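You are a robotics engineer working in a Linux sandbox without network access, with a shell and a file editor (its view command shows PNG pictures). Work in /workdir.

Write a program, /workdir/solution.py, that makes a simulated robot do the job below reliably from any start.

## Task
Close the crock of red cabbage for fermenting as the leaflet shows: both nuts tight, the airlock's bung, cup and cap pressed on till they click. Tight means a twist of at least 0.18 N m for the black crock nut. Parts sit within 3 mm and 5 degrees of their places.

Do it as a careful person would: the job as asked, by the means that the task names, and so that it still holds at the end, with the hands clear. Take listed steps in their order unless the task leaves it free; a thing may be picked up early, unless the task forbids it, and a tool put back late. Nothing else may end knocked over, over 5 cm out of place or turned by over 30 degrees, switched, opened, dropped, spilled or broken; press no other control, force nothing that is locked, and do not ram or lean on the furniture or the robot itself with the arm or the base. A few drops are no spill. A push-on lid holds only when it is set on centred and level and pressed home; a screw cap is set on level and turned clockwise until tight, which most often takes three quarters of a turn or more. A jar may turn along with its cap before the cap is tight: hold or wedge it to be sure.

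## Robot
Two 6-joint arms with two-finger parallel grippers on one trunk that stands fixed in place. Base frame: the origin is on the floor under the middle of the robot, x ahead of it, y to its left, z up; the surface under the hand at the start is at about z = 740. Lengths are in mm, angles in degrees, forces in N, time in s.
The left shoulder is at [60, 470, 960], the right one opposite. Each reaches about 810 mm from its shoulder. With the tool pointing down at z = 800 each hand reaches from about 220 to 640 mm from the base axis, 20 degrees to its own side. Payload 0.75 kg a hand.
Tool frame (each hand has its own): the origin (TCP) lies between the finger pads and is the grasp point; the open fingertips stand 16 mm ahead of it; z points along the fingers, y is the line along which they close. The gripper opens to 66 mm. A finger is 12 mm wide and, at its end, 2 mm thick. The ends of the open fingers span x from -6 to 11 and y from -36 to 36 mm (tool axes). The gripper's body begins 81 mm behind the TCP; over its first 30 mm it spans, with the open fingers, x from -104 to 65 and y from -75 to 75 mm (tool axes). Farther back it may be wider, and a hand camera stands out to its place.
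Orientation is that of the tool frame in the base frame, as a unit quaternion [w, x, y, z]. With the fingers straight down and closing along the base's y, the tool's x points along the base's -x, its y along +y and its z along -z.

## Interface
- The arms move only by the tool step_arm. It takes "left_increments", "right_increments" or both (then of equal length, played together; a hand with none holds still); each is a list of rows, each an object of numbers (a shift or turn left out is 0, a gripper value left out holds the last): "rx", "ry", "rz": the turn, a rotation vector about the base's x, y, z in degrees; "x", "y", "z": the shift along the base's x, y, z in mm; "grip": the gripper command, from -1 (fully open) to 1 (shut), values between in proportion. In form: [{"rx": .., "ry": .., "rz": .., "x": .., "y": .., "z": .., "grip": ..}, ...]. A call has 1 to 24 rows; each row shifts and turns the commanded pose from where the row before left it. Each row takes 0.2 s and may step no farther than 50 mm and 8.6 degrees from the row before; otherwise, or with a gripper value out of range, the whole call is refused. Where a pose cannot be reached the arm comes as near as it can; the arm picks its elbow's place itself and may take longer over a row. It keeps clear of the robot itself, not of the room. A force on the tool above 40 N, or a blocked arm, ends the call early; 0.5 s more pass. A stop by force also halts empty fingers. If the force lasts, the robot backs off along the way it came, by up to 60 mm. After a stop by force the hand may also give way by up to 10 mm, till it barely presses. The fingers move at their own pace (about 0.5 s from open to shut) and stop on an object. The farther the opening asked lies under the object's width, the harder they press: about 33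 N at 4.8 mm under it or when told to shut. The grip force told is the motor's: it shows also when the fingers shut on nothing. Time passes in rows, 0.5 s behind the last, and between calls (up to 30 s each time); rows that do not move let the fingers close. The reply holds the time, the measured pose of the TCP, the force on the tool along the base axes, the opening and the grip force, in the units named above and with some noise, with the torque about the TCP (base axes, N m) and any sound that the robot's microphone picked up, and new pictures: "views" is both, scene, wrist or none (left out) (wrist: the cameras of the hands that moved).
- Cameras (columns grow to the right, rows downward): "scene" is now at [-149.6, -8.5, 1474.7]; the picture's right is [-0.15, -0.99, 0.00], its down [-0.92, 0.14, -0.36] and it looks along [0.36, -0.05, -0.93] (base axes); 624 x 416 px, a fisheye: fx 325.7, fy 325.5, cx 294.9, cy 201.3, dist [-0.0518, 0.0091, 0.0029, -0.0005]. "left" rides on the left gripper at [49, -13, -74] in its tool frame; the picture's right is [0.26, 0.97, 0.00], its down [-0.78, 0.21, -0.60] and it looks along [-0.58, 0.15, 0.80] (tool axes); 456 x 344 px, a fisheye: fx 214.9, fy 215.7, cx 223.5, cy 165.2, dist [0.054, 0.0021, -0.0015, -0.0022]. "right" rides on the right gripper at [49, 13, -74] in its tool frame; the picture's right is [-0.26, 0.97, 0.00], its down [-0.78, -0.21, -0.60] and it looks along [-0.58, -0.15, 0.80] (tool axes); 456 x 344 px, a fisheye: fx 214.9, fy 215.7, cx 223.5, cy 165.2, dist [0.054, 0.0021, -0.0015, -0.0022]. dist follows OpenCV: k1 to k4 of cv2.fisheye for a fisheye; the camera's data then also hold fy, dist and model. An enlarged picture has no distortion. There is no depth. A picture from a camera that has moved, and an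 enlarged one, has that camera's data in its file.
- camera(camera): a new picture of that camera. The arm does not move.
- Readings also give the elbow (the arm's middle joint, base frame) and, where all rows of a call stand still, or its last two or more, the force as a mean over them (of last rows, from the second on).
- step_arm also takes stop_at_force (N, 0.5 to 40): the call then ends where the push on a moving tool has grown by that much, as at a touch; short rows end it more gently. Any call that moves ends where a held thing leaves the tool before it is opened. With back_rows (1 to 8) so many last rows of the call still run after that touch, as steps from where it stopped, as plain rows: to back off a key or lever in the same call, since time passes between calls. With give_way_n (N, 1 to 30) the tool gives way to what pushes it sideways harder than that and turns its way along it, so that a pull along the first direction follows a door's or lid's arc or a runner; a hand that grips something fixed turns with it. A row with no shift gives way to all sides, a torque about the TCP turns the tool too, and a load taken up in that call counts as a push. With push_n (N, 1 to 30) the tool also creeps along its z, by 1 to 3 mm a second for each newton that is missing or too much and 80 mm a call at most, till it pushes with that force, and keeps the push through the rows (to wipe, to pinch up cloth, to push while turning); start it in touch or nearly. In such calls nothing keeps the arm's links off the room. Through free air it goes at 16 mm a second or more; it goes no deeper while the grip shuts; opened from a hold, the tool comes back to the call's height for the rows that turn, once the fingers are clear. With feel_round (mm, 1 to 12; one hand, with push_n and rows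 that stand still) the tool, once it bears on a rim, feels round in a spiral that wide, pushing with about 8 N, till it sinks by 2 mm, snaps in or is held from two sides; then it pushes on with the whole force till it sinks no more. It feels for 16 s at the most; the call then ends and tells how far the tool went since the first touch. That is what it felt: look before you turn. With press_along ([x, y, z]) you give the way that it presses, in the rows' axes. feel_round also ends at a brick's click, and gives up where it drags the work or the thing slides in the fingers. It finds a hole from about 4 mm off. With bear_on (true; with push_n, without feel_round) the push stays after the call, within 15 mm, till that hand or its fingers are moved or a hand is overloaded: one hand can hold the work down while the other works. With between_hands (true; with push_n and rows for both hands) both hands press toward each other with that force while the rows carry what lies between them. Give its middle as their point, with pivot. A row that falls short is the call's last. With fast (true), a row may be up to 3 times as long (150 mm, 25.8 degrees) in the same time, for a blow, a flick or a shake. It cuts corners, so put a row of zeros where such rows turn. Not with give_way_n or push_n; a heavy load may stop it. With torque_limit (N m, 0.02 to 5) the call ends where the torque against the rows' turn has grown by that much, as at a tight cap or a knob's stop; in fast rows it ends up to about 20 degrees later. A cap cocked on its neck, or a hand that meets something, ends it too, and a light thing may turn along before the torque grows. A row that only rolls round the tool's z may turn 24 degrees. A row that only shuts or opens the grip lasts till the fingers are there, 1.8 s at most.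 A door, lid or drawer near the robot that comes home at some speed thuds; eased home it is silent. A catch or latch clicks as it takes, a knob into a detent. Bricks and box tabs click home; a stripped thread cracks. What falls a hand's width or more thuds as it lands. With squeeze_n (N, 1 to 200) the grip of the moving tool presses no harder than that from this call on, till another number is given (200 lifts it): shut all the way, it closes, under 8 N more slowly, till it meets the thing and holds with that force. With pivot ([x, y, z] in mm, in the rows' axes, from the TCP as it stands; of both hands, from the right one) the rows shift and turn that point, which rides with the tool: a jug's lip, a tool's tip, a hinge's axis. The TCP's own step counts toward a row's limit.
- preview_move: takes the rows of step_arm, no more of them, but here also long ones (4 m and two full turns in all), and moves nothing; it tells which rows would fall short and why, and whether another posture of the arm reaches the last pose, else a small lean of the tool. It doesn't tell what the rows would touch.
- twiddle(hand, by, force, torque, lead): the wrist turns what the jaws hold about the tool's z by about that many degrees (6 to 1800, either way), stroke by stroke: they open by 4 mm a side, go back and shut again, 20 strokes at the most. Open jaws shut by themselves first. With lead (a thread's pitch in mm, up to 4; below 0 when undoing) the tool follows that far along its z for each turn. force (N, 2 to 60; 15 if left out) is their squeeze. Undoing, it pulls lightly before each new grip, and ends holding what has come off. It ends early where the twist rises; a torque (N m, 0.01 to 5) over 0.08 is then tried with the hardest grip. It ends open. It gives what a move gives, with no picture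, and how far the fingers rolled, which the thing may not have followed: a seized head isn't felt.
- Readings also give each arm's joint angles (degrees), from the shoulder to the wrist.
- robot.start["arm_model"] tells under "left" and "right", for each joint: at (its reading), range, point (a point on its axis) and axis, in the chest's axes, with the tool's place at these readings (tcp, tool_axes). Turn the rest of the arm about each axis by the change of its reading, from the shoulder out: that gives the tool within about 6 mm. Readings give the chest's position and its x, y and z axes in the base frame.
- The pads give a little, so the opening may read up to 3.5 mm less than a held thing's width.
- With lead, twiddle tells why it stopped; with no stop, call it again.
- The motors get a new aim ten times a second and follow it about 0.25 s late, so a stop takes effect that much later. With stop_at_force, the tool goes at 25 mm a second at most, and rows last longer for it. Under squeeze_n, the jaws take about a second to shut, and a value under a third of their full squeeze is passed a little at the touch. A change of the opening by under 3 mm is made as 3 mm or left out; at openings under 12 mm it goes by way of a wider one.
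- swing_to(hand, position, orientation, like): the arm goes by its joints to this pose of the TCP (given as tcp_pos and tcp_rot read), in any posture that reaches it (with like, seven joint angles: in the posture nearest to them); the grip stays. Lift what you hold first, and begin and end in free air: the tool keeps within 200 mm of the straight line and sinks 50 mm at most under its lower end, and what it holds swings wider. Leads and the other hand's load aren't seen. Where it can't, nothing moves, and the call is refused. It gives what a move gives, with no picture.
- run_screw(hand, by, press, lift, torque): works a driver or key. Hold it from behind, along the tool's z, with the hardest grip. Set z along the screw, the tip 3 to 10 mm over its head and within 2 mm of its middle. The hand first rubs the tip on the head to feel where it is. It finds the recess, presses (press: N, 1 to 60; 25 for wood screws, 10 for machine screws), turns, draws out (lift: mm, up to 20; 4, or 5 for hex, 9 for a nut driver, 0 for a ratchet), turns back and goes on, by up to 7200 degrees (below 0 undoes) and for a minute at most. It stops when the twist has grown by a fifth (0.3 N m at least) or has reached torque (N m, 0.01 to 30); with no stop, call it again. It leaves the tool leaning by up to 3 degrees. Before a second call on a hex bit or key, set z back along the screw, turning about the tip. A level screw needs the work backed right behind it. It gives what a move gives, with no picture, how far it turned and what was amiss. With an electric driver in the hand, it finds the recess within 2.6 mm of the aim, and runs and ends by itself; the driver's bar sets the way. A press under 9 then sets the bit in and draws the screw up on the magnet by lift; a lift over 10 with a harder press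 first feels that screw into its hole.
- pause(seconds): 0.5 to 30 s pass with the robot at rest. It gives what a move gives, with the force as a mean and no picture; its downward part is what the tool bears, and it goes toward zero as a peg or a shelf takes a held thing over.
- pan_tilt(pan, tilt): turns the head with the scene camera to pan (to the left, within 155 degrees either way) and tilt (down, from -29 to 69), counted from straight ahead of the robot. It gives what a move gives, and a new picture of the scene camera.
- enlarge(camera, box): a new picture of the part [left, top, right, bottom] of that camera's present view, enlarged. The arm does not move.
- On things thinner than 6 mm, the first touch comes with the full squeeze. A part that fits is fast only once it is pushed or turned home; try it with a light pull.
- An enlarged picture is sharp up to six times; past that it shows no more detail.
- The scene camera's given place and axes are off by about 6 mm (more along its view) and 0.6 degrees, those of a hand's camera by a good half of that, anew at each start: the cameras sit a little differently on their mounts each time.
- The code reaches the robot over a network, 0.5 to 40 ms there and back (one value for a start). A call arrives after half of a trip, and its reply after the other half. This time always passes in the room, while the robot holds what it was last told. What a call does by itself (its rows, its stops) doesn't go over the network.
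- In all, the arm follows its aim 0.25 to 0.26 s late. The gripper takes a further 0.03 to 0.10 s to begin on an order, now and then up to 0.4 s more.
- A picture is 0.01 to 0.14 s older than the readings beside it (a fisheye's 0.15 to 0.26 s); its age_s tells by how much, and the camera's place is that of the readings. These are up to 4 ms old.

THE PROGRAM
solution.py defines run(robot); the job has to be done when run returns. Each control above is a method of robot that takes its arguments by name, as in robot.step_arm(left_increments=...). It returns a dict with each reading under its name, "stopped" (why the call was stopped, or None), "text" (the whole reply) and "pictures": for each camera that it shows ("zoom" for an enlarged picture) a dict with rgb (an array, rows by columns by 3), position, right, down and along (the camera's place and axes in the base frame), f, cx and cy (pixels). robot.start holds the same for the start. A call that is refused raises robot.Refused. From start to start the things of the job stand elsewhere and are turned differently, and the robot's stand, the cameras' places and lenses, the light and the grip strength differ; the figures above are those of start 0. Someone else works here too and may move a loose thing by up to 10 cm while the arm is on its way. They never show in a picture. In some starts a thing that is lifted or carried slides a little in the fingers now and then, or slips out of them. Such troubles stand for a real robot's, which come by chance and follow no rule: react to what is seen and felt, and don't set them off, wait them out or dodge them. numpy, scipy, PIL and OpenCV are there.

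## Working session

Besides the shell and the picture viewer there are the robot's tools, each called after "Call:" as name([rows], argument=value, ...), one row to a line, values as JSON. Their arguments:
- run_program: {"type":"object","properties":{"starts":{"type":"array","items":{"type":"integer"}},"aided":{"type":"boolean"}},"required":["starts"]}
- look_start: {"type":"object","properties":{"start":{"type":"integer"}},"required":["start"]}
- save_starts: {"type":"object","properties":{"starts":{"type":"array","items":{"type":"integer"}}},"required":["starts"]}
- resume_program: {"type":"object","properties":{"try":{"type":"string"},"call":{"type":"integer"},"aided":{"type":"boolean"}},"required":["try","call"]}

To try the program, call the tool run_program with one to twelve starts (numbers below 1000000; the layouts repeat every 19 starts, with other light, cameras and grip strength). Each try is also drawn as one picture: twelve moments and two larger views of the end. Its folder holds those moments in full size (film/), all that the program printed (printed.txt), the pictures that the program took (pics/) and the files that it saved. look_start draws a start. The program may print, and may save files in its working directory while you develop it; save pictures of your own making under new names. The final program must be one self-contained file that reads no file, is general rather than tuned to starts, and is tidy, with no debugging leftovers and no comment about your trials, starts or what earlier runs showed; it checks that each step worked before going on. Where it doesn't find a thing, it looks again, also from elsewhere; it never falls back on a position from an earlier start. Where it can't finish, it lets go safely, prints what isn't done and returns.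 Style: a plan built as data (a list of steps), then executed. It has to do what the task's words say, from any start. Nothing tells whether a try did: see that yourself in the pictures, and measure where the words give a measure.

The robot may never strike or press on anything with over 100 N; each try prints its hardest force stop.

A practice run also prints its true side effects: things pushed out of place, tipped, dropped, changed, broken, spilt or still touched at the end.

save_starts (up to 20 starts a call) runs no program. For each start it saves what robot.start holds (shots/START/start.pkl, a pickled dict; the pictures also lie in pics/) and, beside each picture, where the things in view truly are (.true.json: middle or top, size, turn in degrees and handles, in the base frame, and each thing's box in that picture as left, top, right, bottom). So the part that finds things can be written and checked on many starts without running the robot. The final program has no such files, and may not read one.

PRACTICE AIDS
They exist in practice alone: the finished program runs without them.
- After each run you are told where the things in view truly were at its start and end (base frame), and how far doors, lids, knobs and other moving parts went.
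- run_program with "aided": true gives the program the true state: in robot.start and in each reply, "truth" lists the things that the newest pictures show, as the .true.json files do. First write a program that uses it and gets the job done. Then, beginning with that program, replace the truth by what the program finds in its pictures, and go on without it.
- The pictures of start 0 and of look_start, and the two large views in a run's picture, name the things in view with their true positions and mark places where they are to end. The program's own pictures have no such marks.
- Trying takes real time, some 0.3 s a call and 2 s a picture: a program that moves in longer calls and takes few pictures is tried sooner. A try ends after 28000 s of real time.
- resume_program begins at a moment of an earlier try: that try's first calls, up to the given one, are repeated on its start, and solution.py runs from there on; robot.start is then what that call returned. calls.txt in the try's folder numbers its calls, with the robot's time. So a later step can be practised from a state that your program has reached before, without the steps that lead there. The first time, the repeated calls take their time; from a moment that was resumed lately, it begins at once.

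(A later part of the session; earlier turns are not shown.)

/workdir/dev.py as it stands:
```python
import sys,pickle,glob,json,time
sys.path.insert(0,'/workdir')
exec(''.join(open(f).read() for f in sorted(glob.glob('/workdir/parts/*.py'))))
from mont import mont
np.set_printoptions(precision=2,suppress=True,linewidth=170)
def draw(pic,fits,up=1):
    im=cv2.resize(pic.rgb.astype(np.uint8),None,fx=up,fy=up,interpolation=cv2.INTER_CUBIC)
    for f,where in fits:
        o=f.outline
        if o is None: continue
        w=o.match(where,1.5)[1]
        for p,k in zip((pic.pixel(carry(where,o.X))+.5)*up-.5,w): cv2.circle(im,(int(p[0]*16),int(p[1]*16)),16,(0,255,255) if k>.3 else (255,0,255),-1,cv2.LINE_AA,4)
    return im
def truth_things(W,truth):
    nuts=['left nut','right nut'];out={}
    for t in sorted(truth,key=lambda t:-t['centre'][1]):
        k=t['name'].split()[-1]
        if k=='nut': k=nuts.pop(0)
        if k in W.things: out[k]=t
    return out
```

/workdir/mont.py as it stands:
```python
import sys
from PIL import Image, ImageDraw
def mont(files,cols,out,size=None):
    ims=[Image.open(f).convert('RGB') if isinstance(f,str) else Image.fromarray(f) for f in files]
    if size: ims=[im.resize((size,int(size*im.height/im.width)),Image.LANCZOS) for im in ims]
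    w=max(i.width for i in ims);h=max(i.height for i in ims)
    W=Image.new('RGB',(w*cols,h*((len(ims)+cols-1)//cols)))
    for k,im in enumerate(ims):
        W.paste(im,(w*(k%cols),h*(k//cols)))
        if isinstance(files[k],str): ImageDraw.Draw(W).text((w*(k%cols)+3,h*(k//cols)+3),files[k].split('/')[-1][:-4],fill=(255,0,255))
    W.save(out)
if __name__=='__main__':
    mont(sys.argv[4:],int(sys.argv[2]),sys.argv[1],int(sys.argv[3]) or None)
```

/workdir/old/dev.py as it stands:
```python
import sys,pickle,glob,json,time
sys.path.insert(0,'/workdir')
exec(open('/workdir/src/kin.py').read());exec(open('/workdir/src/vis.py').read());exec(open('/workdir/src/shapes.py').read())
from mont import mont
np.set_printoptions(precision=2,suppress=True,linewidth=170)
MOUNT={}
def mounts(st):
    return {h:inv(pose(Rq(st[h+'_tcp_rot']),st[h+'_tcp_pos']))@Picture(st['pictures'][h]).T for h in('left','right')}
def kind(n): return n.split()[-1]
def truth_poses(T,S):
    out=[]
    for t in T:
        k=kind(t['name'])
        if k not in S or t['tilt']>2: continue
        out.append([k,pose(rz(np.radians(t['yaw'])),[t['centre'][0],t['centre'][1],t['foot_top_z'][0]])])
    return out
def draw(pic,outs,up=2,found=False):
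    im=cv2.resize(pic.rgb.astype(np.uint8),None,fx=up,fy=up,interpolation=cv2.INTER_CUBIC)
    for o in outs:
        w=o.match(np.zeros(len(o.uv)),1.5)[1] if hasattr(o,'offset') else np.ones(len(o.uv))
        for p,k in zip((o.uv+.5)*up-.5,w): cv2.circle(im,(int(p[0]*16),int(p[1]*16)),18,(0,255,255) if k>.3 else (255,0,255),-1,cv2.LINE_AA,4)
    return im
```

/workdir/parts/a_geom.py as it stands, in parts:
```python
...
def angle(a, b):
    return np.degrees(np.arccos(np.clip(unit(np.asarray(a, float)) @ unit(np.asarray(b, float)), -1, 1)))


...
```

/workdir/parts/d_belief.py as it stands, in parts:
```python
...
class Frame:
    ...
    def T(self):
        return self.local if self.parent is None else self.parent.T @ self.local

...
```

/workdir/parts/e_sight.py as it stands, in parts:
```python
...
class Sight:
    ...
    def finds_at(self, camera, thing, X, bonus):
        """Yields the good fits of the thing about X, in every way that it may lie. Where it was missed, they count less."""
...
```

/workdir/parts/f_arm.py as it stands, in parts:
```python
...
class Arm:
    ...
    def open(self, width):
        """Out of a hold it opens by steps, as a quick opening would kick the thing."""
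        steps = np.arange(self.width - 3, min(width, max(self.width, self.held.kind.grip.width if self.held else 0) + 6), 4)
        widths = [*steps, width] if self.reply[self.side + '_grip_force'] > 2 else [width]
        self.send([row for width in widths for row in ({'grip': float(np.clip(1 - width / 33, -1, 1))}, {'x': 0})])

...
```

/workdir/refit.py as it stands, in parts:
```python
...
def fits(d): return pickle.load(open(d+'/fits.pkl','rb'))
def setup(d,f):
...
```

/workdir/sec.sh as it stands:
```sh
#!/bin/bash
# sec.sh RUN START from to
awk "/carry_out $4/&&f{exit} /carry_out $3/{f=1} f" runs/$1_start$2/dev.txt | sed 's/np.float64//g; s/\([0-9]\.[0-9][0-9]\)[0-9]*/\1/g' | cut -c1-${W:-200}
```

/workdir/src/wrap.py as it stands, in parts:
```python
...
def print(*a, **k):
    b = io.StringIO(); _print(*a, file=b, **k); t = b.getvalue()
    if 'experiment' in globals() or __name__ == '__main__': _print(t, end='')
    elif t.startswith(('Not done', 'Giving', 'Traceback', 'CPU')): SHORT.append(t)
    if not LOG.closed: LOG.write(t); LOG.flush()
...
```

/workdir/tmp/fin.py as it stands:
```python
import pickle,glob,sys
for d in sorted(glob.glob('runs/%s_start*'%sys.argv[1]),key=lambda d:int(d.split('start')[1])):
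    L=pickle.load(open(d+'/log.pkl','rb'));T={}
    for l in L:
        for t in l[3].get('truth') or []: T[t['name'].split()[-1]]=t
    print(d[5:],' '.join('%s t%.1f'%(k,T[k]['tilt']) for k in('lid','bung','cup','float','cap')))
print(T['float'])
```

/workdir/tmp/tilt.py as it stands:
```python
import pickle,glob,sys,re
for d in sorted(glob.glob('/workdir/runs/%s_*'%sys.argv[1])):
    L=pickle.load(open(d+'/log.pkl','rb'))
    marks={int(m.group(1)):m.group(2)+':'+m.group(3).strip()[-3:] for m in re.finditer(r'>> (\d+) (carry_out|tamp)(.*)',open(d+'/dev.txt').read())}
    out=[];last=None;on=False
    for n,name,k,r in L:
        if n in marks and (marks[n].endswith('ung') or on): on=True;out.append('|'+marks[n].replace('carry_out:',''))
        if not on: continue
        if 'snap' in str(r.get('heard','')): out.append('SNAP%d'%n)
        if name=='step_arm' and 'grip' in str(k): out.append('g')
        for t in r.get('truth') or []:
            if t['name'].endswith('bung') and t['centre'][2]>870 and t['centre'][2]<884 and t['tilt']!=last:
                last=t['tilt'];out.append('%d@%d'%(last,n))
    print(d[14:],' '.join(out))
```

```bash
cd /workdir && cat tmp/offs.py; python3 tmp/offs.py 050 press crock 16; python3 tmp/offs.py 047 press crock 16; python3 tmp/tilt.py 050; python3 tmp/fin.py 050
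```

```text
import pickle,glob,sys,re,numpy as np
name=sys.argv[2];ref=sys.argv[3] if len(sys.argv)>3 else 'crock'
for d in sorted(glob.glob('/workdir/runs/%s_*'%sys.argv[1])):
    L=pickle.load(open(d+'/log.pkl','rb'))
    marks={int(m.group(1)):m.group(2).strip()[:3] for m in re.finditer(r'>> (\d+) carry_out(.*)',open(d+'/dev.txt').read())}
    out=[];last=None;on=False;C=None
    for n,nm,k,r in L:
        if on and n in marks: out.append('|'+marks[n])
        if on and nm=='step_arm' and 'grip' in str(k) and '|' not in ''.join(out): out.append('g')
        T={t['name'].split()[-1]:t for t in r.get('truth') or []}
        if ref in T: C=np.array(T[ref]['centre'])
        if name in T and C is not None:
            o=np.array(T[name]['centre'])-C
            if np.hypot(*o[:2])<8 and o[2]<float(sys.argv[4]):
                on=True;s='(%d,%d,%d)t%d'%(*o,T[name]['tilt'])
                if s!=last and len(out)<14: out.append(s)
                last=s
    print(d[14:],' '.join(out[:14]),'END',last)
050_start1027 (0,0,15)t0 (0,0,14)t0 (-2,0,11)t0 g (-1,0,10)t0 |wei (-1,1,10)t0 (-2,1,10)t0 |gas |lid |lef (-2,0,10)t0 (-2,1,10)t0 (-1,1,10)t0 END (-1,1,10)t0
050_start1028 (0,-1,14)t0 (0,-1,12)t0 g (-1,-1,10)t0 |wei (-2,-1,10)t0 (-3,-1,10)t0 |gas |lid |lef (-2,-1,10)t0 (-2,0,10)t0 (-3,0,10)t0 |rig END (-3,0,10)t0
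050_start1029 (0,1,15)t0 (0,1,14)t0 (0,1,12)t0 g (0,1,10)t0 |wei |gas |lid |lef (0,2,10)t0 (0,1,10)t0 (-1,1,10)t0 (0,1,10)t0 |rig END (0,1,10)t0
050_start1030 (-2,0,15)t1 (-2,0,12)t1 (-2,0,11)t1 g (-2,1,10)t0 |wei (-3,2,10)t0 |gas |lid |lef (-2,2,10)t0 (-3,1,10)t0 (-2,1,10)t0 (-2,2,10)t0 END (-2,2,10)t0
050_start1031 (-1,2,11)t0 (-1,1,10)t0 (0,0,10)t0 g (0,-1,10)t0 |wei (1,-1,10)t0 |gas (0,-1,10)t0 |lid |lef (1,-1,10)t0 |rig (0,-1,10)t0 END (1,-1,10)t0
050_start1032 (-1,2,15)t1 (-1,1,14)t1 (0,0,13)t1 g (0,0,10)t0 |wei (0,1,10)t0 (0,0,10)t0 (1,0,10)t0 (0,0,10)t0 (-1,1,10)t0 |gas |lid |lef END (-1,0,10)t0
050_start1033 (-1,1,15)t0 (-1,1,11)t0 (0,2,11)t0 g (-1,2,10)t0 |wei (0,2,10)t0 |gas |lid (0,2,9)t0 (-1,2,10)t0 |lef (0,2,10)t0 |rig END (-1,2,10)t0
050_start1034 (-1,1,15)t1 (-1,0,12)t1 g (-2,1,10)t0 |wei (-2,2,10)t0 (-1,1,10)t0 |gas |lid END (-1,1,10)t0
047_start1003 (-1,0,15)t1 (-1,0,12)t1 (-1,0,10)t0 (0,-1,10)t0 (1,-2,10)t0 g (2,-2,10)t0 |wei (1,-2,10)t0 (2,-2,10)t0 |gas |lid |lef (2,-2,9)t0 END (1,-2,10)t0
047_start1004 (-1,0,15)t0 (0,-1,15)t0 (-1,-1,10)t0 (0,-1,10)t0 g |wei |gas |lid |lef (0,0,10)t0 (0,-1,10)t0 (1,-1,10)t0 (0,-1,10)t0 |rig END (0,-1,10)t0
047_start1007 (-3,1,10)t0 (-2,0,11)t1 (-1,-1,10)t0 (-1,0,10)t0 g (0,0,10)t0 |wei (-1,0,10)t0 |gas |lid |lef (0,0,10)t0 (0,1,10)t0 |rig END (-1,1,10)t0
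047_start1012 (-1,1,15)t1 (-3,0,10)t0 (-2,1,10)t0 (-1,1,10)t0 (0,2,10)t0 g (-1,2,10)t0 |wei (0,2,10)t0 |gas |lid |lef (-1,2,10)t0 (0,1,10)t0 END (-1,1,10)t0
047_start1013 (-1,0,13)t1 (-1,0,11)t1 (0,0,11)t1 (0,0,10)t0 g (1,0,10)t0 |wei (1,-1,10)t0 |gas |lid (1,0,10)t0 |lef (2,0,10)t0 (2,-1,10)t0 END (1,0,10)t0
047_start1018 (-1,0,14)t1 (-1,0,13)t1 (0,0,11)t1 (0,-1,11)t1 (0,-1,10)t0 g (0,-2,10)t0 |wei (1,-2,10)t0 |gas |lid |lef (0,-2,10)t0 (1,-2,10)t0 END (0,-2,10)t0
047_start1020 (-2,0,13)t0 (-1,0,12)t0 (-1,0,10)t0 (-1,0,12)t0 (0,-1,12)t0 g (0,0,10)t0 |wei (-1,0,10)t0 |gas |lid |lef (0,0,10)t0 (0,-1,10)t0 END (-1,0,10)t0
047_start1021 (2,1,13)t1 (1,1,11)t1 (1,1,10)t0 g |wei |gas |lid |lef (1,0,10)t0 (1,1,10)t0 (0,1,10)t0 (1,1,10)t0 |rig (0,1,10)t0 END (1,1,10)t0
047_start1022 (-1,-1,14)t0 (-1,-1,12)t0 (-1,-1,10)t0 (0,-1,10)t0 (0,-2,10)t0 g |wei |gas |lid |lef (0,-3,10)t0 (0,-2,10)t0 (-1,-2,10)t0 (0,-2,10)t0 END (0,-2,10)t0
047_start1024 (0,0,14)t0 (0,0,11)t0 (-1,-1,10)t0 (0,-1,10)t0 g |wei (1,0,10)t0 (0,0,10)t0 (-1,-1,10)t0 |gas |lid |lef (-2,-1,9)t0 (-2,-1,10)t0 END (-1,-1,10)t0
047_start1025 (-1,0,15)t1 (-1,1,11)t1 (-1,0,11)t1 (0,0,11)t1 (0,-1,10)t0 (1,-1,10)t0 g (1,-2,10)t0 |wei (1,-1,10)t0 (0,0,10)t0 (1,-1,10)t0 (1,-2,10)t0 (0,-2,10)t0 END (0,-2,10)t0
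047_start1026 (-2,1,15)t1 (-1,-2,15)t0 (0,0,13)t0 (0,1,10)t0 (1,0,10)t0 (1,-1,10)t0 g (2,-2,10)t0 |wei (2,-1,10)t0 |gas |lid (3,-1,10)t0 |lef END (2,-1,10)t0
050_start1027 |ung g g g g g g g g g 0@1535 1@1547 2@1549 4@1550 5@1551 6@1552 SNAP1554 5@1554 3@1555 1@1556 0@1558 g |cup g g g g g g g g g g g SNAP1717 g |oat g g g g g g g g g |cap g g g g g g g g SNAP1926 1@1926 2@1927 1@1929 g g g
050_start1028 
050_start1029 |ung g g g g g g g g g 1@1312 SNAP1329 2@1329 1@1331 g |cup g g g g g g g g g g g 0@1478 1@1479 0@1486 SNAP1492 g |oat g g g g g g g g g |cap g g g g g g g g 1@1710 SNAP1711 2@1712 1@1714 2@1719 g 1@1721 g g
050_start1030 |ung g g g g g g g g g g g g 0@1658 1@1661 0@1667 2@1672 3@1673 SNAP1674 5@1674 4@1675 2@1676 0@1677 g 1@1679 |cup g g g g g 0@1750 g g g g SNAP2029 g |oat g g g g g g g g g |cap g g g g g g g g g g g SNAP2278 1@2297 g g g
050_start1031 |ung g g g g g g g g g g g g 0@1481 1@1495 2@1497 SNAP1498 g |cup g g g g g g g g 1@1594 0@1634 SNAP1694 1@1695 g |oat g g g g g g g g g |cap g g g g g g g g 0@1944 1@1953 SNAP1954 2@1954 3@1955 2@1963 g g g
050_start1032 |ung g g g g g g g g g 1@1493 SNAP1510 0@1510 g |cup g g g g g g g g SNAP1630 1@1630 g |oat g g g g g g g g g |cap g g g g g g g g SNAP1848 2@1863 g g g
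050_start1033 |ung g g g g g g g g g 0@1560 1@1571 4@1574 6@1575 SNAP1578 5@1578 3@1579 1@1580 g |cup g g g g g g g g 0@1696 SNAP1700 1@1701 2@1704 g |oat g g g g g g g g g |cap g g g g g g g g SNAP1907 1@1907 2@1908 1@1922 2@1926 g g g
050_start1034 
050_start1027 lid t0.0 bung t1.0 cup t1.0 float t1.0 cap t1.0
050_start1028 lid t0.0 bung t0.0 cup t85.0 float t0.0 cap t0.0
050_start1029 lid t0.0 bung t1.0 cup t1.0 float t1.0 cap t1.0
050_start1030 lid t0.0 bung t1.0 cup t1.0 float t1.0 cap t1.0
050_start1031 lid t0.0 bung t2.0 cup t2.0 float t2.0 cap t2.0
050_start1032 lid t0.0 bung t2.0 cup t2.0 float t2.0 cap t2.0
050_start1033 lid t0.0 bung t2.0 cup t2.0 float t2.0 cap t2.0
050_start1034 lid t0.0 bung t0.0 cup t96.0 float t0.0 cap t0.0
{'name': 'airlock float', 'centre': [307.0, 42.0, 759.0], 'size': [22.0, 22.0, 38.0], 'yaw': 76.0, 'tilt': 0, 'foot_top_z': [740.0, 778.0]}
```

```bash
cd /workdir && for s in 1027 1028 1030 1033; do echo == $s; W=170 ./sec.sh 050 $s press gasket | grep -v "spot\|survey" | grep -A30 "check" | grep "offset\|truth\|laid\|v0\|>> .*leave" | tail -42 | grep -v "t9[0-9]\|t8[0-9]" | cut -c1-170 | tail -34; done 2>&1 | head -90
```

```text
== 1027
   vs truth: weight [-4, 0, 1] t1/1 @[377.0, 147.0, 793.0] [781.0, 806.0]
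   v0220 scene lea:0.82(7.0,0.1) CRO:0.76(2.9,0.0) lid:0.80(1.3,0.0) gas:0.73(0.6,0.1) cap:0.82(1.0,0.0) bun:0.56(1.8,0.0) lef:0.88(0.3,0.1) rig:0.87(0.2,0.0) flo:0.56(0.
   v0224 scene CRO:0.75(0.6,0.0) cro:0.63(0.6,0.0) pre:0.90(1.7,0.1)
   vs truth: crock [-4, 0, 0] t0/0; press [-3, 1, 0] t0/0; weight [-5, 0, 0] t0/0; gasket [-3, 1, 0] t0/0; lid [-3, 0, 0] t0/0; float [-4, 0, 0] t0/0; nut [-4, 0, 0] t0/0
   v0230 left wei:0.89(1.3,0.8)
offset [-0.81  3.02 70.92  0.58 -0.07 -0.03]
   v0248 scene wei:0.64(2.9,0.2) CRO:0.71(1.0,0.0) pre:0.83(1.4,0.1)
   v0249 left wei:0.62(0.3,0.2)
   v0250 left CRO:0.77(1.1,0.2)
   v0251 left pre:0.89(0.9,0.3)
   vs truth: press [-3, 1, 0] t0/0 @[527.0, 43.0, 816.0] [795.0, 837.0]; weight [-4, 0, 0] t1/2 @[527.0, 46.0, 883.0] [870.0, 896.0]
offset [-3.49  0.55 46.29  0.48  1.17  0.05]
   v0253 scene wei:0.73(2.3,0.1) CRO:0.71(0.5,0.1) pre:0.83(0.2,0.0)
   v0254 left wei:0.71(0.2,0.1)
   v0255 left CRO:0.69(0.4,0.1)
   v0256 left pre:0.76(0.8,0.1)
   vs truth: press [-3, 0, 0] t0/0 @[527.0, 43.0, 816.0] [795.0, 837.0]; weight [-4, 0, 1] t1/2 @[524.0, 44.0, 858.0] [845.0, 872.0]
offset [-0.91 -0.31 43.32  0.25  0.39 -0.12]
   v0263 scene wei:0.66(1.0,0.1) CRO:0.70(0.8,0.0) pre:0.81(0.1,0.0)
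   v0264 left wei:0.69(0.1,0.1)
   v0265 left CRO:0.70(0.3,0.1)
   v0266 left pre:0.83(0.3,0.1)
   vs truth: press [-3, 0, 0] t0/0 @[527.0, 43.0, 816.0] [795.0, 837.0]; weight [-3, 0, 0] t0/2 @[526.0, 43.0, 856.0] [843.0, 869.0]
offset [-1.47  0.37 10.63  0.47  0.54 -0.37]
   v0285 scene wei:0.35 CRO:0.71(0.7,0.0) pre:0.00
   v0286 left wei:0.56(0.1,0.4)
   v0287 left CRO:0.70(2.0,0.1)
   v0288 left pre:0.39
   vs truth: press [-3, -1, 0] t0/0 @[526.0, 44.0, 816.0] [795.0, 837.0]; weight [-3, 0, 2] t1/2 @[525.0, 44.0, 821.0] [808.0, 835.0]
>> 288 leave left weight
   v0291 left wei:0.48(2.6,2.4)
laid weight [-0.51 -0.55  6.31 -0.1  -1.18 19.94] [(0.47), (0.51)]
   v0293 left wei:0.51(1.4,0.7)
   vs truth: press [-2, -2, 0] t0/0 @[526.0, 44.0, 816.0] [795.0, 837.0]; weight [-3, -1, 1] t0/0 @[527.0, 43.0, 812.0] [800.0, 824.0]
== 1028
   vs truth: weight [-3, 1, 0] t2/0 @[398.0, 302.0, 798.0] [785.0, 810.0]
   v0213 scene lea:0.88(9.8,0.1) CRO:0.77(1.9,0.0) lid:0.76(2.3,0.0) gas:0.71(1.5,0.0) cap:0.83(1.7,0.0) bun:0.56(3.7,0.0) lef:0.87(1.2,0.1) rig:0.86(1.1,0.0) flo:0.77(0.
   v0216 scene CRO:0.75(0.6,0.0) cro:0.68(0.5,0.0) pre:0.87(1.0,0.1)
   vs truth: crock [-2, 1, 0] t0/0; press [-2, 2, 0] t0/0; weight [-3, 2, 0] t0/0; gasket [-1, 3, 0] t0/0; lid [-2, 0, 0] t0/0; float [-1, -1, 0] t0/0; nut [-2, 1, 0] t0/
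   v0223 left wei:0.88(1.2,0.5)
offset [-1.59 -0.18 71.84 -0.16  0.34 -0.08]
   v0241 scene wei:0.67(7.7,0.2) CRO:0.72(1.0,0.1) pre:0.83(1.9,0.0)
   v0242 left wei:0.70(0.5,0.3)
   v0243 left CRO:0.75(0.6,0.4)
   v0244 left pre:0.92(1.1,0.1)
   vs truth: press [-2, 2, 0] t0/0 @[580.0, 194.0, 816.0] [795.0, 837.0]; weight [-2, 1, 0] t0/1 @[578.0, 194.0, 884.0] [871.0, 896.0]
offset [-1.19  1.68 49.75  0.58  0.4   0.38]
   v0246 scene wei:0.58(12.1,0.1) CRO:0.71(0.0,0.1) pre:0.81(1.3,0.0)
   v0247 left wei:0.70(0.2,0.1)
   v0248 left CRO:0.75(0.4,0.2)
   v0249 left pre:0.89(0.2,0.1)
   vs truth: press [-2, 1, 0] t0/0 @[580.0, 194.0, 816.0] [795.0, 837.0]; weight [-3, 1, 0] t1/2 @[579.0, 196.0, 862.0] [849.0, 875.0]
offset [ 0.05 -1.16 42.77 -0.11 -0.14  0.03]
   v0256 scene wei:0.57(1.9,0.2) CRO:0.72(0.1,0.0) pre:0.80(1.3,0.0)
   v0257 left wei:0.66(0.2,0.3)
   v0258 left CRO:0.74(0.1,0.2)
   v0259 left pre:0.87(0.4,0.1)
   vs truth: press [-2, 1, 0] t0/0 @[580.0, 194.0, 816.0] [795.0, 837.0]; weight [-2, 1, 0] t0/1 @[580.0, 193.0, 855.0] [842.0, 867.0]
offset [ 0.27 -0.69 11.45  0.05  0.19 -0.29]
   v0273 scene wei:0.15 CRO:0.70(0.1,0.0) pre:0.00
   v0274 left wei:0.62(0.4,0.5)
   v0275 left CRO:0.72(0.8,0.1)
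   v0276 left pre:0.62(1.5,0.1)
   vs truth: press [-1, 1, 0] t0/0 @[578.0, 194.0, 816.0] [795.0, 837.0]; weight [-1, 2, 1] t0/1 @[579.0, 193.0, 823.0] [810.0, 836.0]
>> 276 leave left weight
   v0279 left wei:0.49(1.8,0.5)
laid weight [  0.22  -0.08   5.3    0.24   0.48 139.61] [(0.48), (0.57)]
   v0281 left wei:0.57(0.8,0.8)
   vs truth: press [-1, 1, 0] t0/0 @[578.0, 194.0, 816.0] [795.0, 837.0]; weight [-1, 1, 0] t0/0 @[578.0, 194.0, 812.0] [800.0, 824.0]
== 1030
   v0220 scene CRO:0.77(1.2,0.0) cro:0.68(1.1,0.0) pre:0.89(0.6,0.1)
   vs truth: crock [2, 4, 0] t0/0; press [3, 4, 0] t0/0; weight [2, 3, 0] t0/0; gasket [2, 5, 0] t0/0; lid [4, 3, 0] t0/0; float [4, 1, 0] t0/0; nut [3, 2, 0] t0/0; nut [
   v0227 left wei:0.87(0.8,0.2)
   v0230 left wei:0.86(0.3,0.8)
   v0238 left wei:0.77(1.1,0.9)
offset [-0.57  1.28 70.35 -0.04 -0.15  0.24]
   v0247 scene wei:0.71(5.9,0.2) CRO:0.72(1.0,0.0) pre:0.82(1.5,0.0)
   v0248 left wei:0.76(0.4,0.3)
   v0249 left CRO:0.78(0.7,0.2)
   v0250 left pre:0.91(0.9,0.1)
   vs truth: press [3, 4, 0] t0/0 @[562.0, 80.0, 816.0] [795.0, 837.0]; weight [3, 4, 0] t0/1 @[561.0, 81.0, 883.0] [870.0, 896.0]
offset [ 0.    0.49 54.25 -0.28  0.07  0.41]
   v0252 scene wei:0.62(6.2,0.2) CRO:0.70(0.3,0.0) pre:0.81(1.1,0.0)
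   v0253 left wei:0.77(0.3,0.1)
   v0254 left CRO:0.71(0.7,0.2)
   v0255 left pre:0.90(0.1,0.1)
   vs truth: press [3, 4, 0] t0/0 @[562.0, 80.0, 816.0] [795.0, 837.0]; weight [3, 4, -1] t0/1 @[562.0, 80.0, 867.0] [854.0, 880.0]
offset [ 0.18 -0.26 44.18 -0.08 -0.05 -0.17]
   v0261 scene wei:0.58(10.4,0.1) CRO:0.73(1.0,0.0) pre:0.78(1.2,0.1)
```

```bash
cd /workdir && cat replay.py; cat sub.py; cat py; cat build.py; cat src/slip.py
```

```text
from dev import *
from PIL import Image
def pic_of(d,name):
    j=json.load(open(f'{d}/pics/{name}.json'));j['rgb']=np.array(Image.open(f'{d}/pics/{name}.png').convert('RGB'));return j
class Replay:
    """answers enlarge with the recorded zoom whose box is most alike, among calls lo..hi"""
    def __init__(s,d,lo=0,hi=32):
        s.d=d;s.L=L=pickle.load(open(d+'/log.pkl','rb'));s.lo,s.hi=lo,hi
        s.start=dict(L[0][3]);s.start['pictures']={c:pic_of(d,'000_'+c) for c in('left','right','scene')}
        s.files=sorted(glob.glob(d+'/pics/*_zoom.png'),key=lambda f:int(f.split('/')[-1].split('_')[0]));s.zooms=[l for l in L if l[1]=='enlarge']
        s.pan=[l for l in L if l[1]=='pan_tilt'][0]
    def enlarge(s,camera,box):
        k=min((k for k,l in enumerate(s.zooms) if s.lo<=l[0]<=s.hi and l[2]['camera']==camera),key=lambda k:norm(np.subtract(s.zooms[k][2]['box'],box)))
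        return {'pictures':{'zoom':pic_of(s.d,s.files[k].split('/')[-1][:-4])}}
def opened(d):
    R=Replay(d);W=Sight(R)
    for h in SIDES: W.hands[h].take_reading(tool_pose(R.pan[3],h))
    W.cameras['scene'].local=camera_pose(pic_of(d,R.files[0].split('/')[-1][:-4]))
    return R,W,truth_things(W,R.pan[3]['truth'])
def sub(f,*pairs):
    f='/workdir/parts/'+f+'.py' if '/' not in f else f
    s=open(f).read()
    for a,b in pairs:
        assert s.count(a)==1,(f,s.count(a),a); s=s.replace(a,b)
    open(f,'w').write(s)
def cut(f,start,end,new):
    f='/workdir/parts/'+f+'.py' if '/' not in f else f
    s=open(f).read();assert s.count(start)==1,(s.count(start),start);i=s.index(start);j=s.index(end,i+1) if end else len(s)
    open(f,'w').write(s[:i]+new+s[j:])
#!/bin/bash
PYTHONPATH=$PYTHONPATH:/workdir OMP_NUM_THREADS=1 OPENBLAS_NUM_THREADS=1 exec python3 "$@"
#!/usr/bin/env python3
"""build.py [final] [exp=src/x.py] [state=runs/../state.pkl] [quiet]"""
import sys,glob,zlib,base64,pickle
A=dict((a.split('=')+[1])[:2] for a in sys.argv[1:])
s=''.join(open(f).read() for f in sorted(glob.glob('/workdir/parts/*.py')))
if 'final' in A: s=''.join(l for l in s.splitlines(True) if '#DEV' not in l)
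else:
    raw=pickle.dumps([pickle.load(open(f,'rb')) for f in A['state'].split(',')]) if 'state' in A else None
    s+='\n\nVERBOSE=%r\nCALL0=%d\nSTATE=%r\n'%(int(A.get('v',0)),0,base64.b64encode(zlib.compress(raw)) if raw else None)
    s+=open('/workdir/src/wrap.py').read()
    if 'exp' in A: s+='\n'+open(A['exp']).read()
compile(s,'solution.py','exec');open('/workdir/solution.py','w').write(s);print(len(s.splitlines()),'lines')
_send = Arm.send
SLIP = dict(done=set(), far=0, thing=None, rng=None)
def send(self, rows, **options):
    th = self.held
    if SLIP['rng'] is None: SLIP['rng'] = np.random.default_rng(int(abs(self.sight.robot.start['left_tcp_pos'][0]) * 1000 + abs(self.sight.robot.start['right_tcp_pos'][1]) * 10))
    if th is None or th.name in SLIP['done'] or 'grip' in rows[0]: return _send(self, rows, **options)
    if SLIP['thing'] is not th: SLIP.update(thing=th, far=0, at=SLIP['rng'].uniform(30, 130))
    for k, row in enumerate(rows):
        SLIP['far'] += norm([row.get(a, 0) for a in 'xyz'])
        if SLIP['far'] > SLIP['at']:
            SLIP['done'].add(th.name)
            go = rows[:k + 1] + [{**r, 'grip': float(np.clip(1 - (max(self.width, th.kind.grip.width) + 6) / 33, -1, 1))} for r in (rows + [{'x': 0}] * 3)[k + 1:k + 4]]
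            _send(self, go + [{'x': 0}] * 2); _send(self, [{'grip': 1}, {'x': 0}, {'x': 0}])
            T = [(t['centre'], t['tilt']) for t in getattr(self.sight.robot, 'last_truth', []) if t['name'].endswith(th.name.split()[-1])]
            print('SLIP', th.name, 'at %.0f' % SLIP['at'], 'from', th.centre.round(0), 'now', T)
            self.aim = self.q
            raise Trouble('injected slip')
    return _send(self, rows, **options)
Arm.send = send
```

```bash
cd /workdir && cat parts/c_vision.py; cat steps.py
```

```text
# ---------------------------------------------------------------- Fitting shapes to pictures

def features(pixels):
    """Log brightness, red - green, blue - green, and speckle."""
    red, green, blue, speckle = np.moveaxis(pixels, -1, 0)
    total = red + green + blue + 30
    return np.stack([np.log(total), (red - green) / total, (blue - green) / total, speckle], -1)


def speckle_of(rgb):
    corners = cv2.cornerMinEigenVal(np.log(cv2.GaussianBlur(rgb, (0, 0), 1).sum(-1) + 30), 7)
    speckle = np.clip((np.sqrt(np.abs(corners)) - 0.012) / 0.028, 0, 1)
    return cv2.GaussianBlur(cv2.erode(cv2.dilate(speckle, np.ones((5, 5))), np.ones((9, 9))), (0, 0), 1)


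def contrasts():
    """The weights for a change of features that tell each material from each other one behind it."""
    gap = features(COLOURS)[:, None] - features(COLOURS)
    weights = gap / np.square([0.7, 0.06, 0.06, 0.4])
    weights /= (weights * gap).sum(-1, keepdims=True) + 1e-9
    weights[:, [ANY, STEEL]], weights[[ANY, STEEL]] = ON_GREEN[:, None], 0
    return weights


CONTRAST = contrasts()


def strength(change, contrast):
    """How much a change of features, from outside to inside, looks like the edge. With no contrast, any does."""
    signed = np.maximum((change * contrast[:, None]).sum(-1), 0)
    return np.where(contrast.any(1)[:, None], signed, norm(change * [0.9, 2.5, 2.5, 0], axis=-1))


def camera_pose(data):
    axes = np.array([data['right'], data['down'], data['along']]).T
    return pose(Rotation.from_matrix(axes).as_matrix(), data['position'])


def fisheye_pixel(lens, X):
    off = np.arctan2(norm(X[:, :2], axis=1), X[:, 2])[:, None]
    bent = off * (1 + lens['dist'][0] * off ** 2 + lens['dist'][1] * off ** 4)
    return unit(X[:, :2]) * bent * lens['f'] + [lens['cx'], lens['cy']]


def sample(image, uv):
    uv = np.clip(uv, -9, 9999).astype(np.float32)
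    return cv2.remap(image, uv[..., 0], uv[..., 1], cv2.INTER_LINEAR, borderMode=cv2.BORDER_REPLICATE)


class Picture:
    """An enlarged picture; T is the camera's pose as the robot tells it."""

    def __init__(self, data, camera):
        self.rgb, self.T, self.camera = np.asarray(data['rgb'], np.float32), camera_pose(data), camera
        self.f, self.c = data['f'], np.array([data['cx'], data['cy']]) - 0.5
        self.pixels = np.dstack([self.rgb, speckle_of(self.rgb)])
        self.size, self.slopes = np.array(self.rgb.shape[1::-1]), {}

    def slope(self, blur):
        if blur not in self.slopes:
            F = cv2.GaussianBlur(features(cv2.GaussianBlur(self.pixels, (0, 0), 0.8)), (0, 0), blur)
            self.slopes[blur] = [2.5 * blur * np.gradient(F, axis=k) for k in (1, 0)]
        return self.slopes[blur]

    def pixel(self, X):
        return X[..., :2] / np.maximum(X[..., 2:], 1e-3) * self.f + self.c

    def shows(self, uv):
        return ((uv > 3) & (uv < self.size - 4)).all(-1)


class Outline:
    """The edge points of a shape that a picture should show; `where` is the shape's pose in the camera."""

    def __init__(self, pic, shape, where, others):
        eye = inv(where)[:3, 3]
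        step = np.clip(7 * norm(eye) / pic.f, 0.8, 12)
        found = [e for body in shape if body.drawn for e in body.edges(eye, step)]
        X, T, N = [np.concatenate([e[i] for e in found] + [np.zeros((0, 3))]) for i in range(3)]
        look = np.concatenate([np.full(len(e[0]), e[3]) for e in found] + [np.zeros(0, int)])
        out = unit(np.cross(T, eye - X))
        out *= np.sign((out * N).sum(1, keepdims=True) + 1e-9)
        P = carry(where, X)
        keep = (P[:, 2] > 15) & pic.shows(pic.pixel(P))
        for body in shape:
            keep[keep] = ~body.hides((X + 0.12 * out)[keep], eye)
        for other, at in others:
            back = inv(at)
            for body in other:
                keep[keep] = ~body.hides(carry(back @ where, (X + 0.3 * out)[keep]), back[:3, 3])
        beyond = (X + 0.7 * out + 300 * unit(X + 0.7 * out - eye))[keep]
        behind = np.full(len(beyond), ANY)
        for other, at in [*others, (shape, where)]:
            back = inv(at)
            for body in other:
                behind[body.hides(carry(back @ where, beyond), back[:3, 3])] = body.look
        self.pic, self.X, self.uv, self.look = pic, X[keep], pic.pixel(P[keep]), look[keep]
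        self.contrast = CONTRAST[self.look, behind]
        self.worth = np.where(self.contrast.any(1) | (self.look == STEEL), 1, np.where(self.look == ANY, 0.25, 0.1))
        self.t = unit(pic.pixel(carry(where, (X + 0.05 * T)[keep])) - self.uv)
        self.n = self.t[:, ::-1] * [1, -1]
        self.n *= np.sign(((pic.pixel(carry(where, (X + 0.05 * out)[keep])) - self.uv) * self.n).sum(1, keepdims=True))

    def moved(self, where):
        """How far each point moves across its edge (pixels) when the shape stands at `where`."""
        return ((self.pic.pixel(carry(where, self.X)) - self.uv) * self.n).sum(1)

    def rates(self, where):
        return np.array([self.moved(where @ nudge(d)) - self.moved(where) for d in np.eye(6) * 0.01]).T / 0.01

    def score(self, where, nudges, blur):
        """For each of many nudges, how well the edge points would lie on edges."""
        k = np.linspace(0, len(self.X) - 1, min(110, len(self.X))).astype(int)
        R = where[:3, :3] @ Rotation.from_rotvec(nudges[:, 3:], degrees=True).as_matrix()
        uv = self.pic.pixel(self.X[k] @ R.swapaxes(1, 2) + carry(where, nudges[:, :3])[:, None]).swapaxes(0, 1)
        gx, gy = [sample(g, uv) for g in self.pic.slope(blur)]
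        power = strength(-gx * self.n[k, :1, None] - gy * self.n[k, 1:, None], self.contrast[k])
        return np.average(np.where(self.pic.shows(uv), power / (power + 0.3), 0.15), 0, self.worth[k])

    def search(self, reach):
        """Finds, across each edge point, up to three likely edges within `reach` pixels."""
        s = np.arange(-reach - 3, reach + 4)
        line = self.uv[:, None] + s[:, None] * self.n[:, None]
        pixels = sum(sample(self.pic.pixels, line + k * self.t[:, None]) for k in (-2, -0.7, 0.7, 2)) / 4
        F, rgb = features(pixels), pixels[..., :3]
        power = strength(F[:, :-4] + F[:, 1:-3] - F[:, 3:-1] - F[:, 4:], self.contrast) / 2
        sharp = norm(rgb[:, :-4] + 2 * rgb[:, 1:-3] - 2 * rgb[:, 3:-1] - rgb[:, 4:], axis=-1)
        sharp = np.where((self.look == STONE)[:, None], 400 * power, sharp)
        a, b, c = sharp[:, :-2], sharp[:, 1:-1], sharp[:, 2:]
        power = np.where((b > a) & (b >= c) & (b > 12), power[:, 1:-1], 0)
        best = np.argsort(-power, 1)[:, :3]
        rows = np.arange(len(best))[:, None]
        self.offset = (s[3:-3] + (a - c) / np.minimum(2 * (a - 2 * b + c), -1e-6))[rows, best]
        self.trust = np.clip((power[rows, best] - 0.04) / 0.2, 0, 1)

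    def match(self, where, slack):
        """The misses (pixels) to the likeliest edges, and their weights."""
        miss = self.offset - self.moved(where)[:, None]
        weight = self.trust / (1 + (miss / slack / np.where(self.look == STONE, 2, 1)[:, None]) ** 2) ** 2
        rows, best = np.arange(len(miss)), weight.argmax(1)
        return miss[rows, best], weight[rows, best]


Fit = namedtuple('Fit', 'quality support nudge info outline')
NO_FIT = Fit(0., 0., np.zeros(6), np.zeros((6, 6)), None)
FEWEST_POINTS = 14


def rough_fit(outline, where, S):
    """A random search, ever finer, for the nudge within the covariance S that puts the outline on edges."""
    A = outline.rates(where)
    spread = np.sqrt(((A @ S) * A).sum(1).max())
    size = np.ptp(outline.uv, axis=0).max()
    draw, root = np.random.default_rng(0), np.linalg.cholesky(S)
    seeds, scale, count = np.zeros((1, 6)), 1.3, int(np.clip(spread ** 2 * 8, 300, 3000))
    while spread * scale > 2:
        blur = float(np.clip(np.round(min(spread * scale / 3, size / 12)), 1.5, 7))
        tried = np.r_[seeds, np.repeat(seeds, count, 0) + draw.normal(size=(len(seeds) * count, 6)) * scale]
        score = outline.score(where, tried @ root.T, blur) - 0.002 * (tried ** 2).sum(1)
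        seeds, scale, count = tried[np.argsort(-score)[:8]], scale * 0.4, 45
    return root @ seeds[0]


def fit_shape(pic, shape, where, S, others=()):
    """Fits a shape whose pose in the camera is `where`, with covariance S. The quality runs from 0 to 1."""
    outline = Outline(pic, shape, where, others)
    if len(outline.X) < FEWEST_POINTS:
        return NO_FIT
    y, prior = rough_fit(outline, where, S), inv(S)
    for reach, slacks in ((9, (5, 3.5, 2.5)), (5, (2.5, 1.8, 1.5, 1.5))):
        outline = Outline(pic, shape, where @ nudge(y), others)
        if len(outline.X) < FEWEST_POINTS:
            return NO_FIT
        outline.search(reach)
        A = outline.rates(where @ nudge(y))
        for slack in slacks:
            miss, weight = outline.match(where @ nudge(y), slack)
            info = A.T @ (A * weight[:, None])
            y = y + np.linalg.solve(info + prior, A.T @ (weight * miss) - prior @ y)
    support = weight @ outline.worth
    return Fit(support / (outline.worth.sum() + 3), support, y, info, outline)


"""steps.py RUN : calls per step, troubles"""
import sys,glob,re
for d in sorted(glob.glob('runs/%s_start*'%sys.argv[1]),key=lambda d:int(d.split('start')[1])):
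    out=[];last=None;extra=[]
    for l in open(d+'/dev.txt'):
        m=re.match(r'>> (\d+) (carry_out|withdraw) ?(.*)',l)
        if m:
            if last: out.append('%s:%d%s'%(last[1],int(m[1])-last[0],''.join(extra)))
            last=(int(m[1]),''.join(w[:3] for w in m[3].split()));extra=[]
        elif l.startswith('Trouble'):
            t='['+l[9:].strip().replace('the ','')[:42]+']'
            if extra and extra[-1].startswith(t): extra[-1]+='*'
            else: extra.append(t)
        elif 'MOVED' in l: extra.append('{%s}'%l.split()[1])
        elif ' tamp' in l: extra.append('(tamp)')
        elif 'set_down' in l: extra.append('~')
        elif l.startswith(('Traceback','Not done')): extra.append('!')
    print(d[5:],' '.join(out),''.join(extra))
```

```bash
cd /workdir && cat refit.py | head -50; cat dev.py | head -30; cat src/x9.py
```

```text
from dev import *
class _R: pass
_r=_R();_r.start=pickle.load(open('/workdir/shots/0/start.pkl','rb'));W=Sight(_r)
def fits(d): return pickle.load(open(d+'/fits.pkl','rb'))
def setup(d,f):
    s=f['snap'];W.widths=s['widths']
    for k,(read,err,load) in s['hands'].items(): h=W.hands[k];h.read,h.errors,h.load=read,err,load;h.absorb(0)
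    c=W.cameras[f['cam']];c.local=s['cam'] if c.parent is None else inv(c.parent.T)@s['cam']
    for t in W.things.values(): t.known=t.name in s['things'];t.parent=None
    for k,(T,p) in s['things'].items(): W.things[k].local=T
    for k,(T,p) in s['things'].items():
        if p: W.things[k].parent=W.things[p];W.things[k].local=inv(s['things'][p][0])@T
    pic=Picture(dict(rgb=cv2.imread(d+'/p%04d.jpg'%f['n'])[...,::-1],right=[1,0,0],down=[0,1,0],along=[0,0,1],position=[0,0,0],f=f['f'],cx=f['c'][0]+.5,cy=f['c'][1]+.5),f['cam'])
    th=W.things[f['name']];whole=len(f['a'])>1 and f['a'][1];whole=th.stack if whole is True else [W.things[k] for k in whole or ()]
    return pic,th,inv(s['cam'])@th.T,whole
def refit(d,f,extra=0):
    pic,th,where,whole=setup(d,f)
    fit=fit_shape(pic,th.shape(whole),where,f['S']+extra,W.in_the_way(f['cam'],th,whole))
    return fit,pic,where
def show(d,f,size=400):
    fit,pic,where=refit(d,f);im=draw(pic,[(fit,where@nudge(fit.nudge))]);k=size/max(im.shape[:2]);im=cv2.resize(im,None,fx=k,fy=k,interpolation=cv2.INTER_AREA)
    out=np.zeros((size,size,3),np.uint8);out[:im.shape[0],:im.shape[1]]=im[:size,:size]
    cv2.putText(out,'%s %d %s %.2f>%.2f'%(d.split('start')[1],f['n'],f['name'],f['q'],fit.quality),(3,14),0,.5,(255,0,255),1);return out
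def sheet(ims,cols=4,path='tmp/m.png'):
    ims=ims+[0*ims[0]]*(-len(ims)%cols);cv2.imwrite(path,np.vstack([np.hstack(ims[i:i+cols]) for i in range(0,len(ims),cols)])[...,::-1])
def pick(run,start,n,name):
    d='runs/%s_start%d'%(run,start);return d,[f for f in fits(d) if f['n']==n and f['name']==name][0]
import sys,pickle,glob,json,time
sys.path.insert(0,'/workdir')
exec(''.join(open(f).read() for f in sorted(glob.glob('/workdir/parts/*.py'))))
from mont import mont
np.set_printoptions(precision=2,suppress=True,linewidth=170)
def draw(pic,fits,up=1):
    im=cv2.resize(pic.rgb.astype(np.uint8),None,fx=up,fy=up,interpolation=cv2.INTER_CUBIC)
    for f,where in fits:
        o=f.outline
        if o is None: continue
        w=o.match(where,1.5)[1]
        for p,k in zip((pic.pixel(carry(where,o.X))+.5)*up-.5,w): cv2.circle(im,(int(p[0]*16),int(p[1]*16)),16,(0,255,255) if k>.3 else (255,0,255),-1,cv2.LINE_AA,4)
    return im
def truth_things(W,truth):
    nuts=['left nut','right nut'];out={}
    for t in sorted(truth,key=lambda t:-t['centre'][1]):
        k=t['name'].split()[-1]
        if k=='nut': k=nuts.pop(0)
        if k in W.things: out[k]=t
    return out
def experiment(robot):
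    job = restore(robot)
    job.carry_out(PLAN[-1])
    job.park(); job.survey()
    T = {t['name'].split()[-1]: t for l in robot.log for t in l[3].get('truth') or []}
    print('END', [(k, T[k]['centre'], T[k]['tilt']) for k in ('crock', 'bung', 'cap', 'float')])
```

```bash
cd /workdir && cat > tmp/c1.py <<'E'
from refit import *
import re
# for first looks in picks of nuts/bung: quality of each rest
for d in sorted(glob.glob('runs/050_*')+glob.glob('runs/047_*'))[:20]:
    txt=open(d+'/dev.txt').read()
    F=fits(d)
    for m in re.finditer(r'>> (\d+) pick (\w+) (left nut|right nut|bung)\n',txt):
        f=[f for f in F if f['n']>int(m[1]) and f['name']==m[3] and f['cam']==m[2]][0]
        pic,th,where,whole=setup(d,f)
        W.picture=lambda *a,**k: pic
        W.table=np.float32([[0,-900],[1000,-900],[1000,900],[0,900]])
        W.belief.P*=0; W.belief.P+=np.eye(len(W.belief.P))*1e-4
        t0=th.tilt
        best={}
        for x in W.finds_at(m[2],th,th.centre,0):
            k=round(angle(x.T[:3,2],(0,0,1)));best[k]=max(best.get(k,0),round(x.fit.quality,2))
        print(d[5:],f['n'],m[3],'tilt %.0f q %.2f'%(t0,f['q']),{k:float(v) for k,v in best.items()})
E
./py tmp/c1.py
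```

```text
047_start1003 350 left nut tilt 0 q 0.55 {0: 0.54, 180: 0.51}
047_start1003 529 right nut tilt 0 q 0.55 {0: 0.56, 180: 0.52}
047_start1003 1167 bung tilt 0 q 0.85 {0: 0.83}
047_start1004 510 left nut tilt 0 q 0.52 {0: 0.51, 180: 0.48}
047_start1004 671 right nut tilt 0 q 0.50 {0: 0.5, 180: 0.48}
047_start1004 1181 bung tilt 0 q 0.90 {0: 0.91, 180: 0.59}
047_start1007 359 left nut tilt 0 q 0.53 {0: 0.53, 180: 0.53}
047_start1007 536 right nut tilt 0 q 0.54 {0: 0.53, 180: 0.53}
047_start1007 1087 bung tilt 0 q 0.86 {0: 0.87, 64: 0.42}
047_start1012 439 left nut tilt 0 q 0.66 {0: 0.66, 180: 0.57}
047_start1012 624 right nut tilt 0 q 0.62 {0: 0.62, 180: 0.49}
047_start1012 1179 bung tilt 0 q 0.86 {0: 0.86}
047_start1013 389 left nut tilt 0 q 0.48 {0: 0.47, 180: 0.49}
047_start1013 550 right nut tilt 0 q 0.68 {0: 0.68, 180: 0.63}
047_start1013 1076 bung tilt 0 q 0.89 {0: 0.89}
047_start1018 370 left nut tilt 0 q 0.44 {0: 0.44, 180: 0.44}
047_start1018 410 left nut tilt 1 q 0.63 {0: 0.63, 180: 0.6}
047_start1018 614 right nut tilt 0 q 0.58 {0: 0.59, 180: 0.56}
047_start1018 1151 bung tilt 0 q 0.92 {0: 0.92}
047_start1020 347 left nut tilt 0 q 0.50 {0: 0.49, 180: 0.45}
047_start1020 506 right nut tilt 0 q 0.57 {0: 0.57, 180: 0.56}
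047_start1020 1016 bung tilt 0 q 0.88 {0: 0.88, 180: 0.57}
047_start1021 360 left nut tilt 0 q 0.40 {}
047_start1021 519 right nut tilt 0 q 0.64 {0: 0.64, 180: 0.6}
047_start1021 1002 bung tilt 0 q 0.91 {0: 0.9, 180: 0.8}
047_start1022 380 left nut tilt 0 q 0.54 {0: 0.54, 180: 0.49}
047_start1022 526 right nut tilt 0 q 0.57 {0: 0.58, 180: 0.54}
047_start1022 1195 bung tilt 0 q 0.90 {0: 0.9, 180: 0.69}
047_start1024 371 left nut tilt 0 q 0.46 {0: 0.46}
047_start1024 545 right nut tilt 0 q 0.59 {0: 0.59, 180: 0.56}
047_start1024 1176 bung tilt 0 q 0.93 {0: 0.92, 180: 0.73}
047_start1025 372 left nut tilt 0 q 0.55 {0: 0.55, 180: 0.55}
047_start1025 562 right nut tilt 0 q 0.54 {0: 0.55, 180: 0.55}
047_start1025 1120 bung tilt 0 q 0.81 {0: 0.82}
047_start1026 585 left nut tilt 0 q 0.57 {0: 0.57, 180: 0.53}
047_start1026 769 right nut tilt 0 q 0.55 {0: 0.56, 180: 0.51}
047_start1026 1341 bung tilt 0 q 0.93 {0: 0.92}
050_start1027 545 left nut tilt 0 q 0.59 {0: 0.59, 180: 0.54}
050_start1027 578 left nut tilt 0 q 0.52 {0: 0.54, 180: 0.52}
050_start1027 775 right nut tilt 0 q 0.59 {0: 0.6, 180: 0.53}
050_start1027 808 right nut tilt 0 q 0.68 {0: 0.69, 180: 0.64}
050_start1027 1458 bung tilt 0 q 0.89 {0: 0.89}
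050_start1027 1494 bung tilt 0 q 0.91 {0: 0.9, 180: 0.64}
050_start1028 548 left nut tilt 0 q 0.51 {0: 0.5, 180: 0.49}
050_start1028 580 left nut tilt 0 q 0.57 {0: 0.56, 180: 0.5}
050_start1028 805 right nut tilt 0 q 0.59 {0: 0.61, 180: 0.57}
050_start1028 840 right nut tilt 0 q 0.54 {0: 0.52, 180: 0.56}
050_start1029 490 left nut tilt 0 q 0.56 {0: 0.56, 180: 0.56}
050_start1029 526 left nut tilt 0 q 0.65 {0: 0.64, 180: 0.61}
050_start1029 686 right nut tilt 0 q 0.55 {0: 0.56, 180: 0.51}
050_start1029 725 right nut tilt 0 q 0.60 {0: 0.6, 180: 0.55}
050_start1029 1245 bung tilt 0 q 0.89 {0: 0.87, 180: 0.72}
050_start1029 1275 bung tilt 0 q 0.92 {0: 0.9, 180: 0.56}
050_start1030 588 left nut tilt 0 q 0.58 {0: 0.58, 180: 0.54}
050_start1030 626 left nut tilt 0 q 0.60 {0: 0.6, 180: 0.58}
050_start1030 803 right nut tilt 0 q 0.66 {0: 0.66, 90: 0.44, 180: 0.63}
050_start1030 832 right nut tilt 0 q 0.62 {0: 0.63, 90: 0.5, 180: 0.53}
050_start1030 1540 bung tilt 0 q 0.92 {0: 0.91, 180: 0.75}
050_start1030 1575 bung tilt 0 q 0.92 {0: 0.92, 180: 0.69}
050_start1030 1612 bung tilt 0 q 0.88 {0: 0.88}
050_start1031 546 left nut tilt 0 q 0.59 {0: 0.61, 180: 0.54}
050_start1031 578 left nut tilt 0 q 0.60 {0: 0.59, 90: 0.42, 180: 0.53}
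050_start1031 765 right nut tilt 0 q 0.60 {0: 0.59, 180: 0.55}
050_start1031 796 right nut tilt 0 q 0.55 {0: 0.56, 180: 0.52}
050_start1031 1380 bung tilt 0 q 0.85 {0: 0.86}
050_start1031 1397 bung tilt 0 q 0.87 {0: 0.86}
050_start1031 1433 bung tilt 0 q 0.90 {0: 0.89}
050_start1032 500 left nut tilt 0 q 0.45 {0: 0.46, 180: 0.5}
050_start1032 537 left nut tilt 0 q 0.50 {0: 0.48, 180: 0.52}
050_start1032 706 right nut tilt 0 q 0.66 {0: 0.65, 180: 0.58}
050_start1032 747 right nut tilt 0 q 0.60 {0: 0.61, 180: 0.54}
050_start1032 1413 bung tilt 0 q 0.91 {0: 0.91}
050_start1032 1448 bung tilt 0 q 0.92 {0: 0.92, 180: 0.42}
050_start1033 634 left nut tilt 0 q 0.56 {0: 0.56, 180: 0.51}
050_start1033 668 left nut tilt 0 q 0.54 {0: 0.53, 180: 0.53}
050_start1033 848 right nut tilt 0 q 0.61 {0: 0.61, 180: 0.52}
050_start1033 881 right nut tilt 0 q 0.70 {0: 0.69, 180: 0.57}
050_start1033 1484 bung tilt 0 q 0.90 {0: 0.9}
050_start1033 1516 bung tilt 0 q 0.86 {0: 0.86}
```

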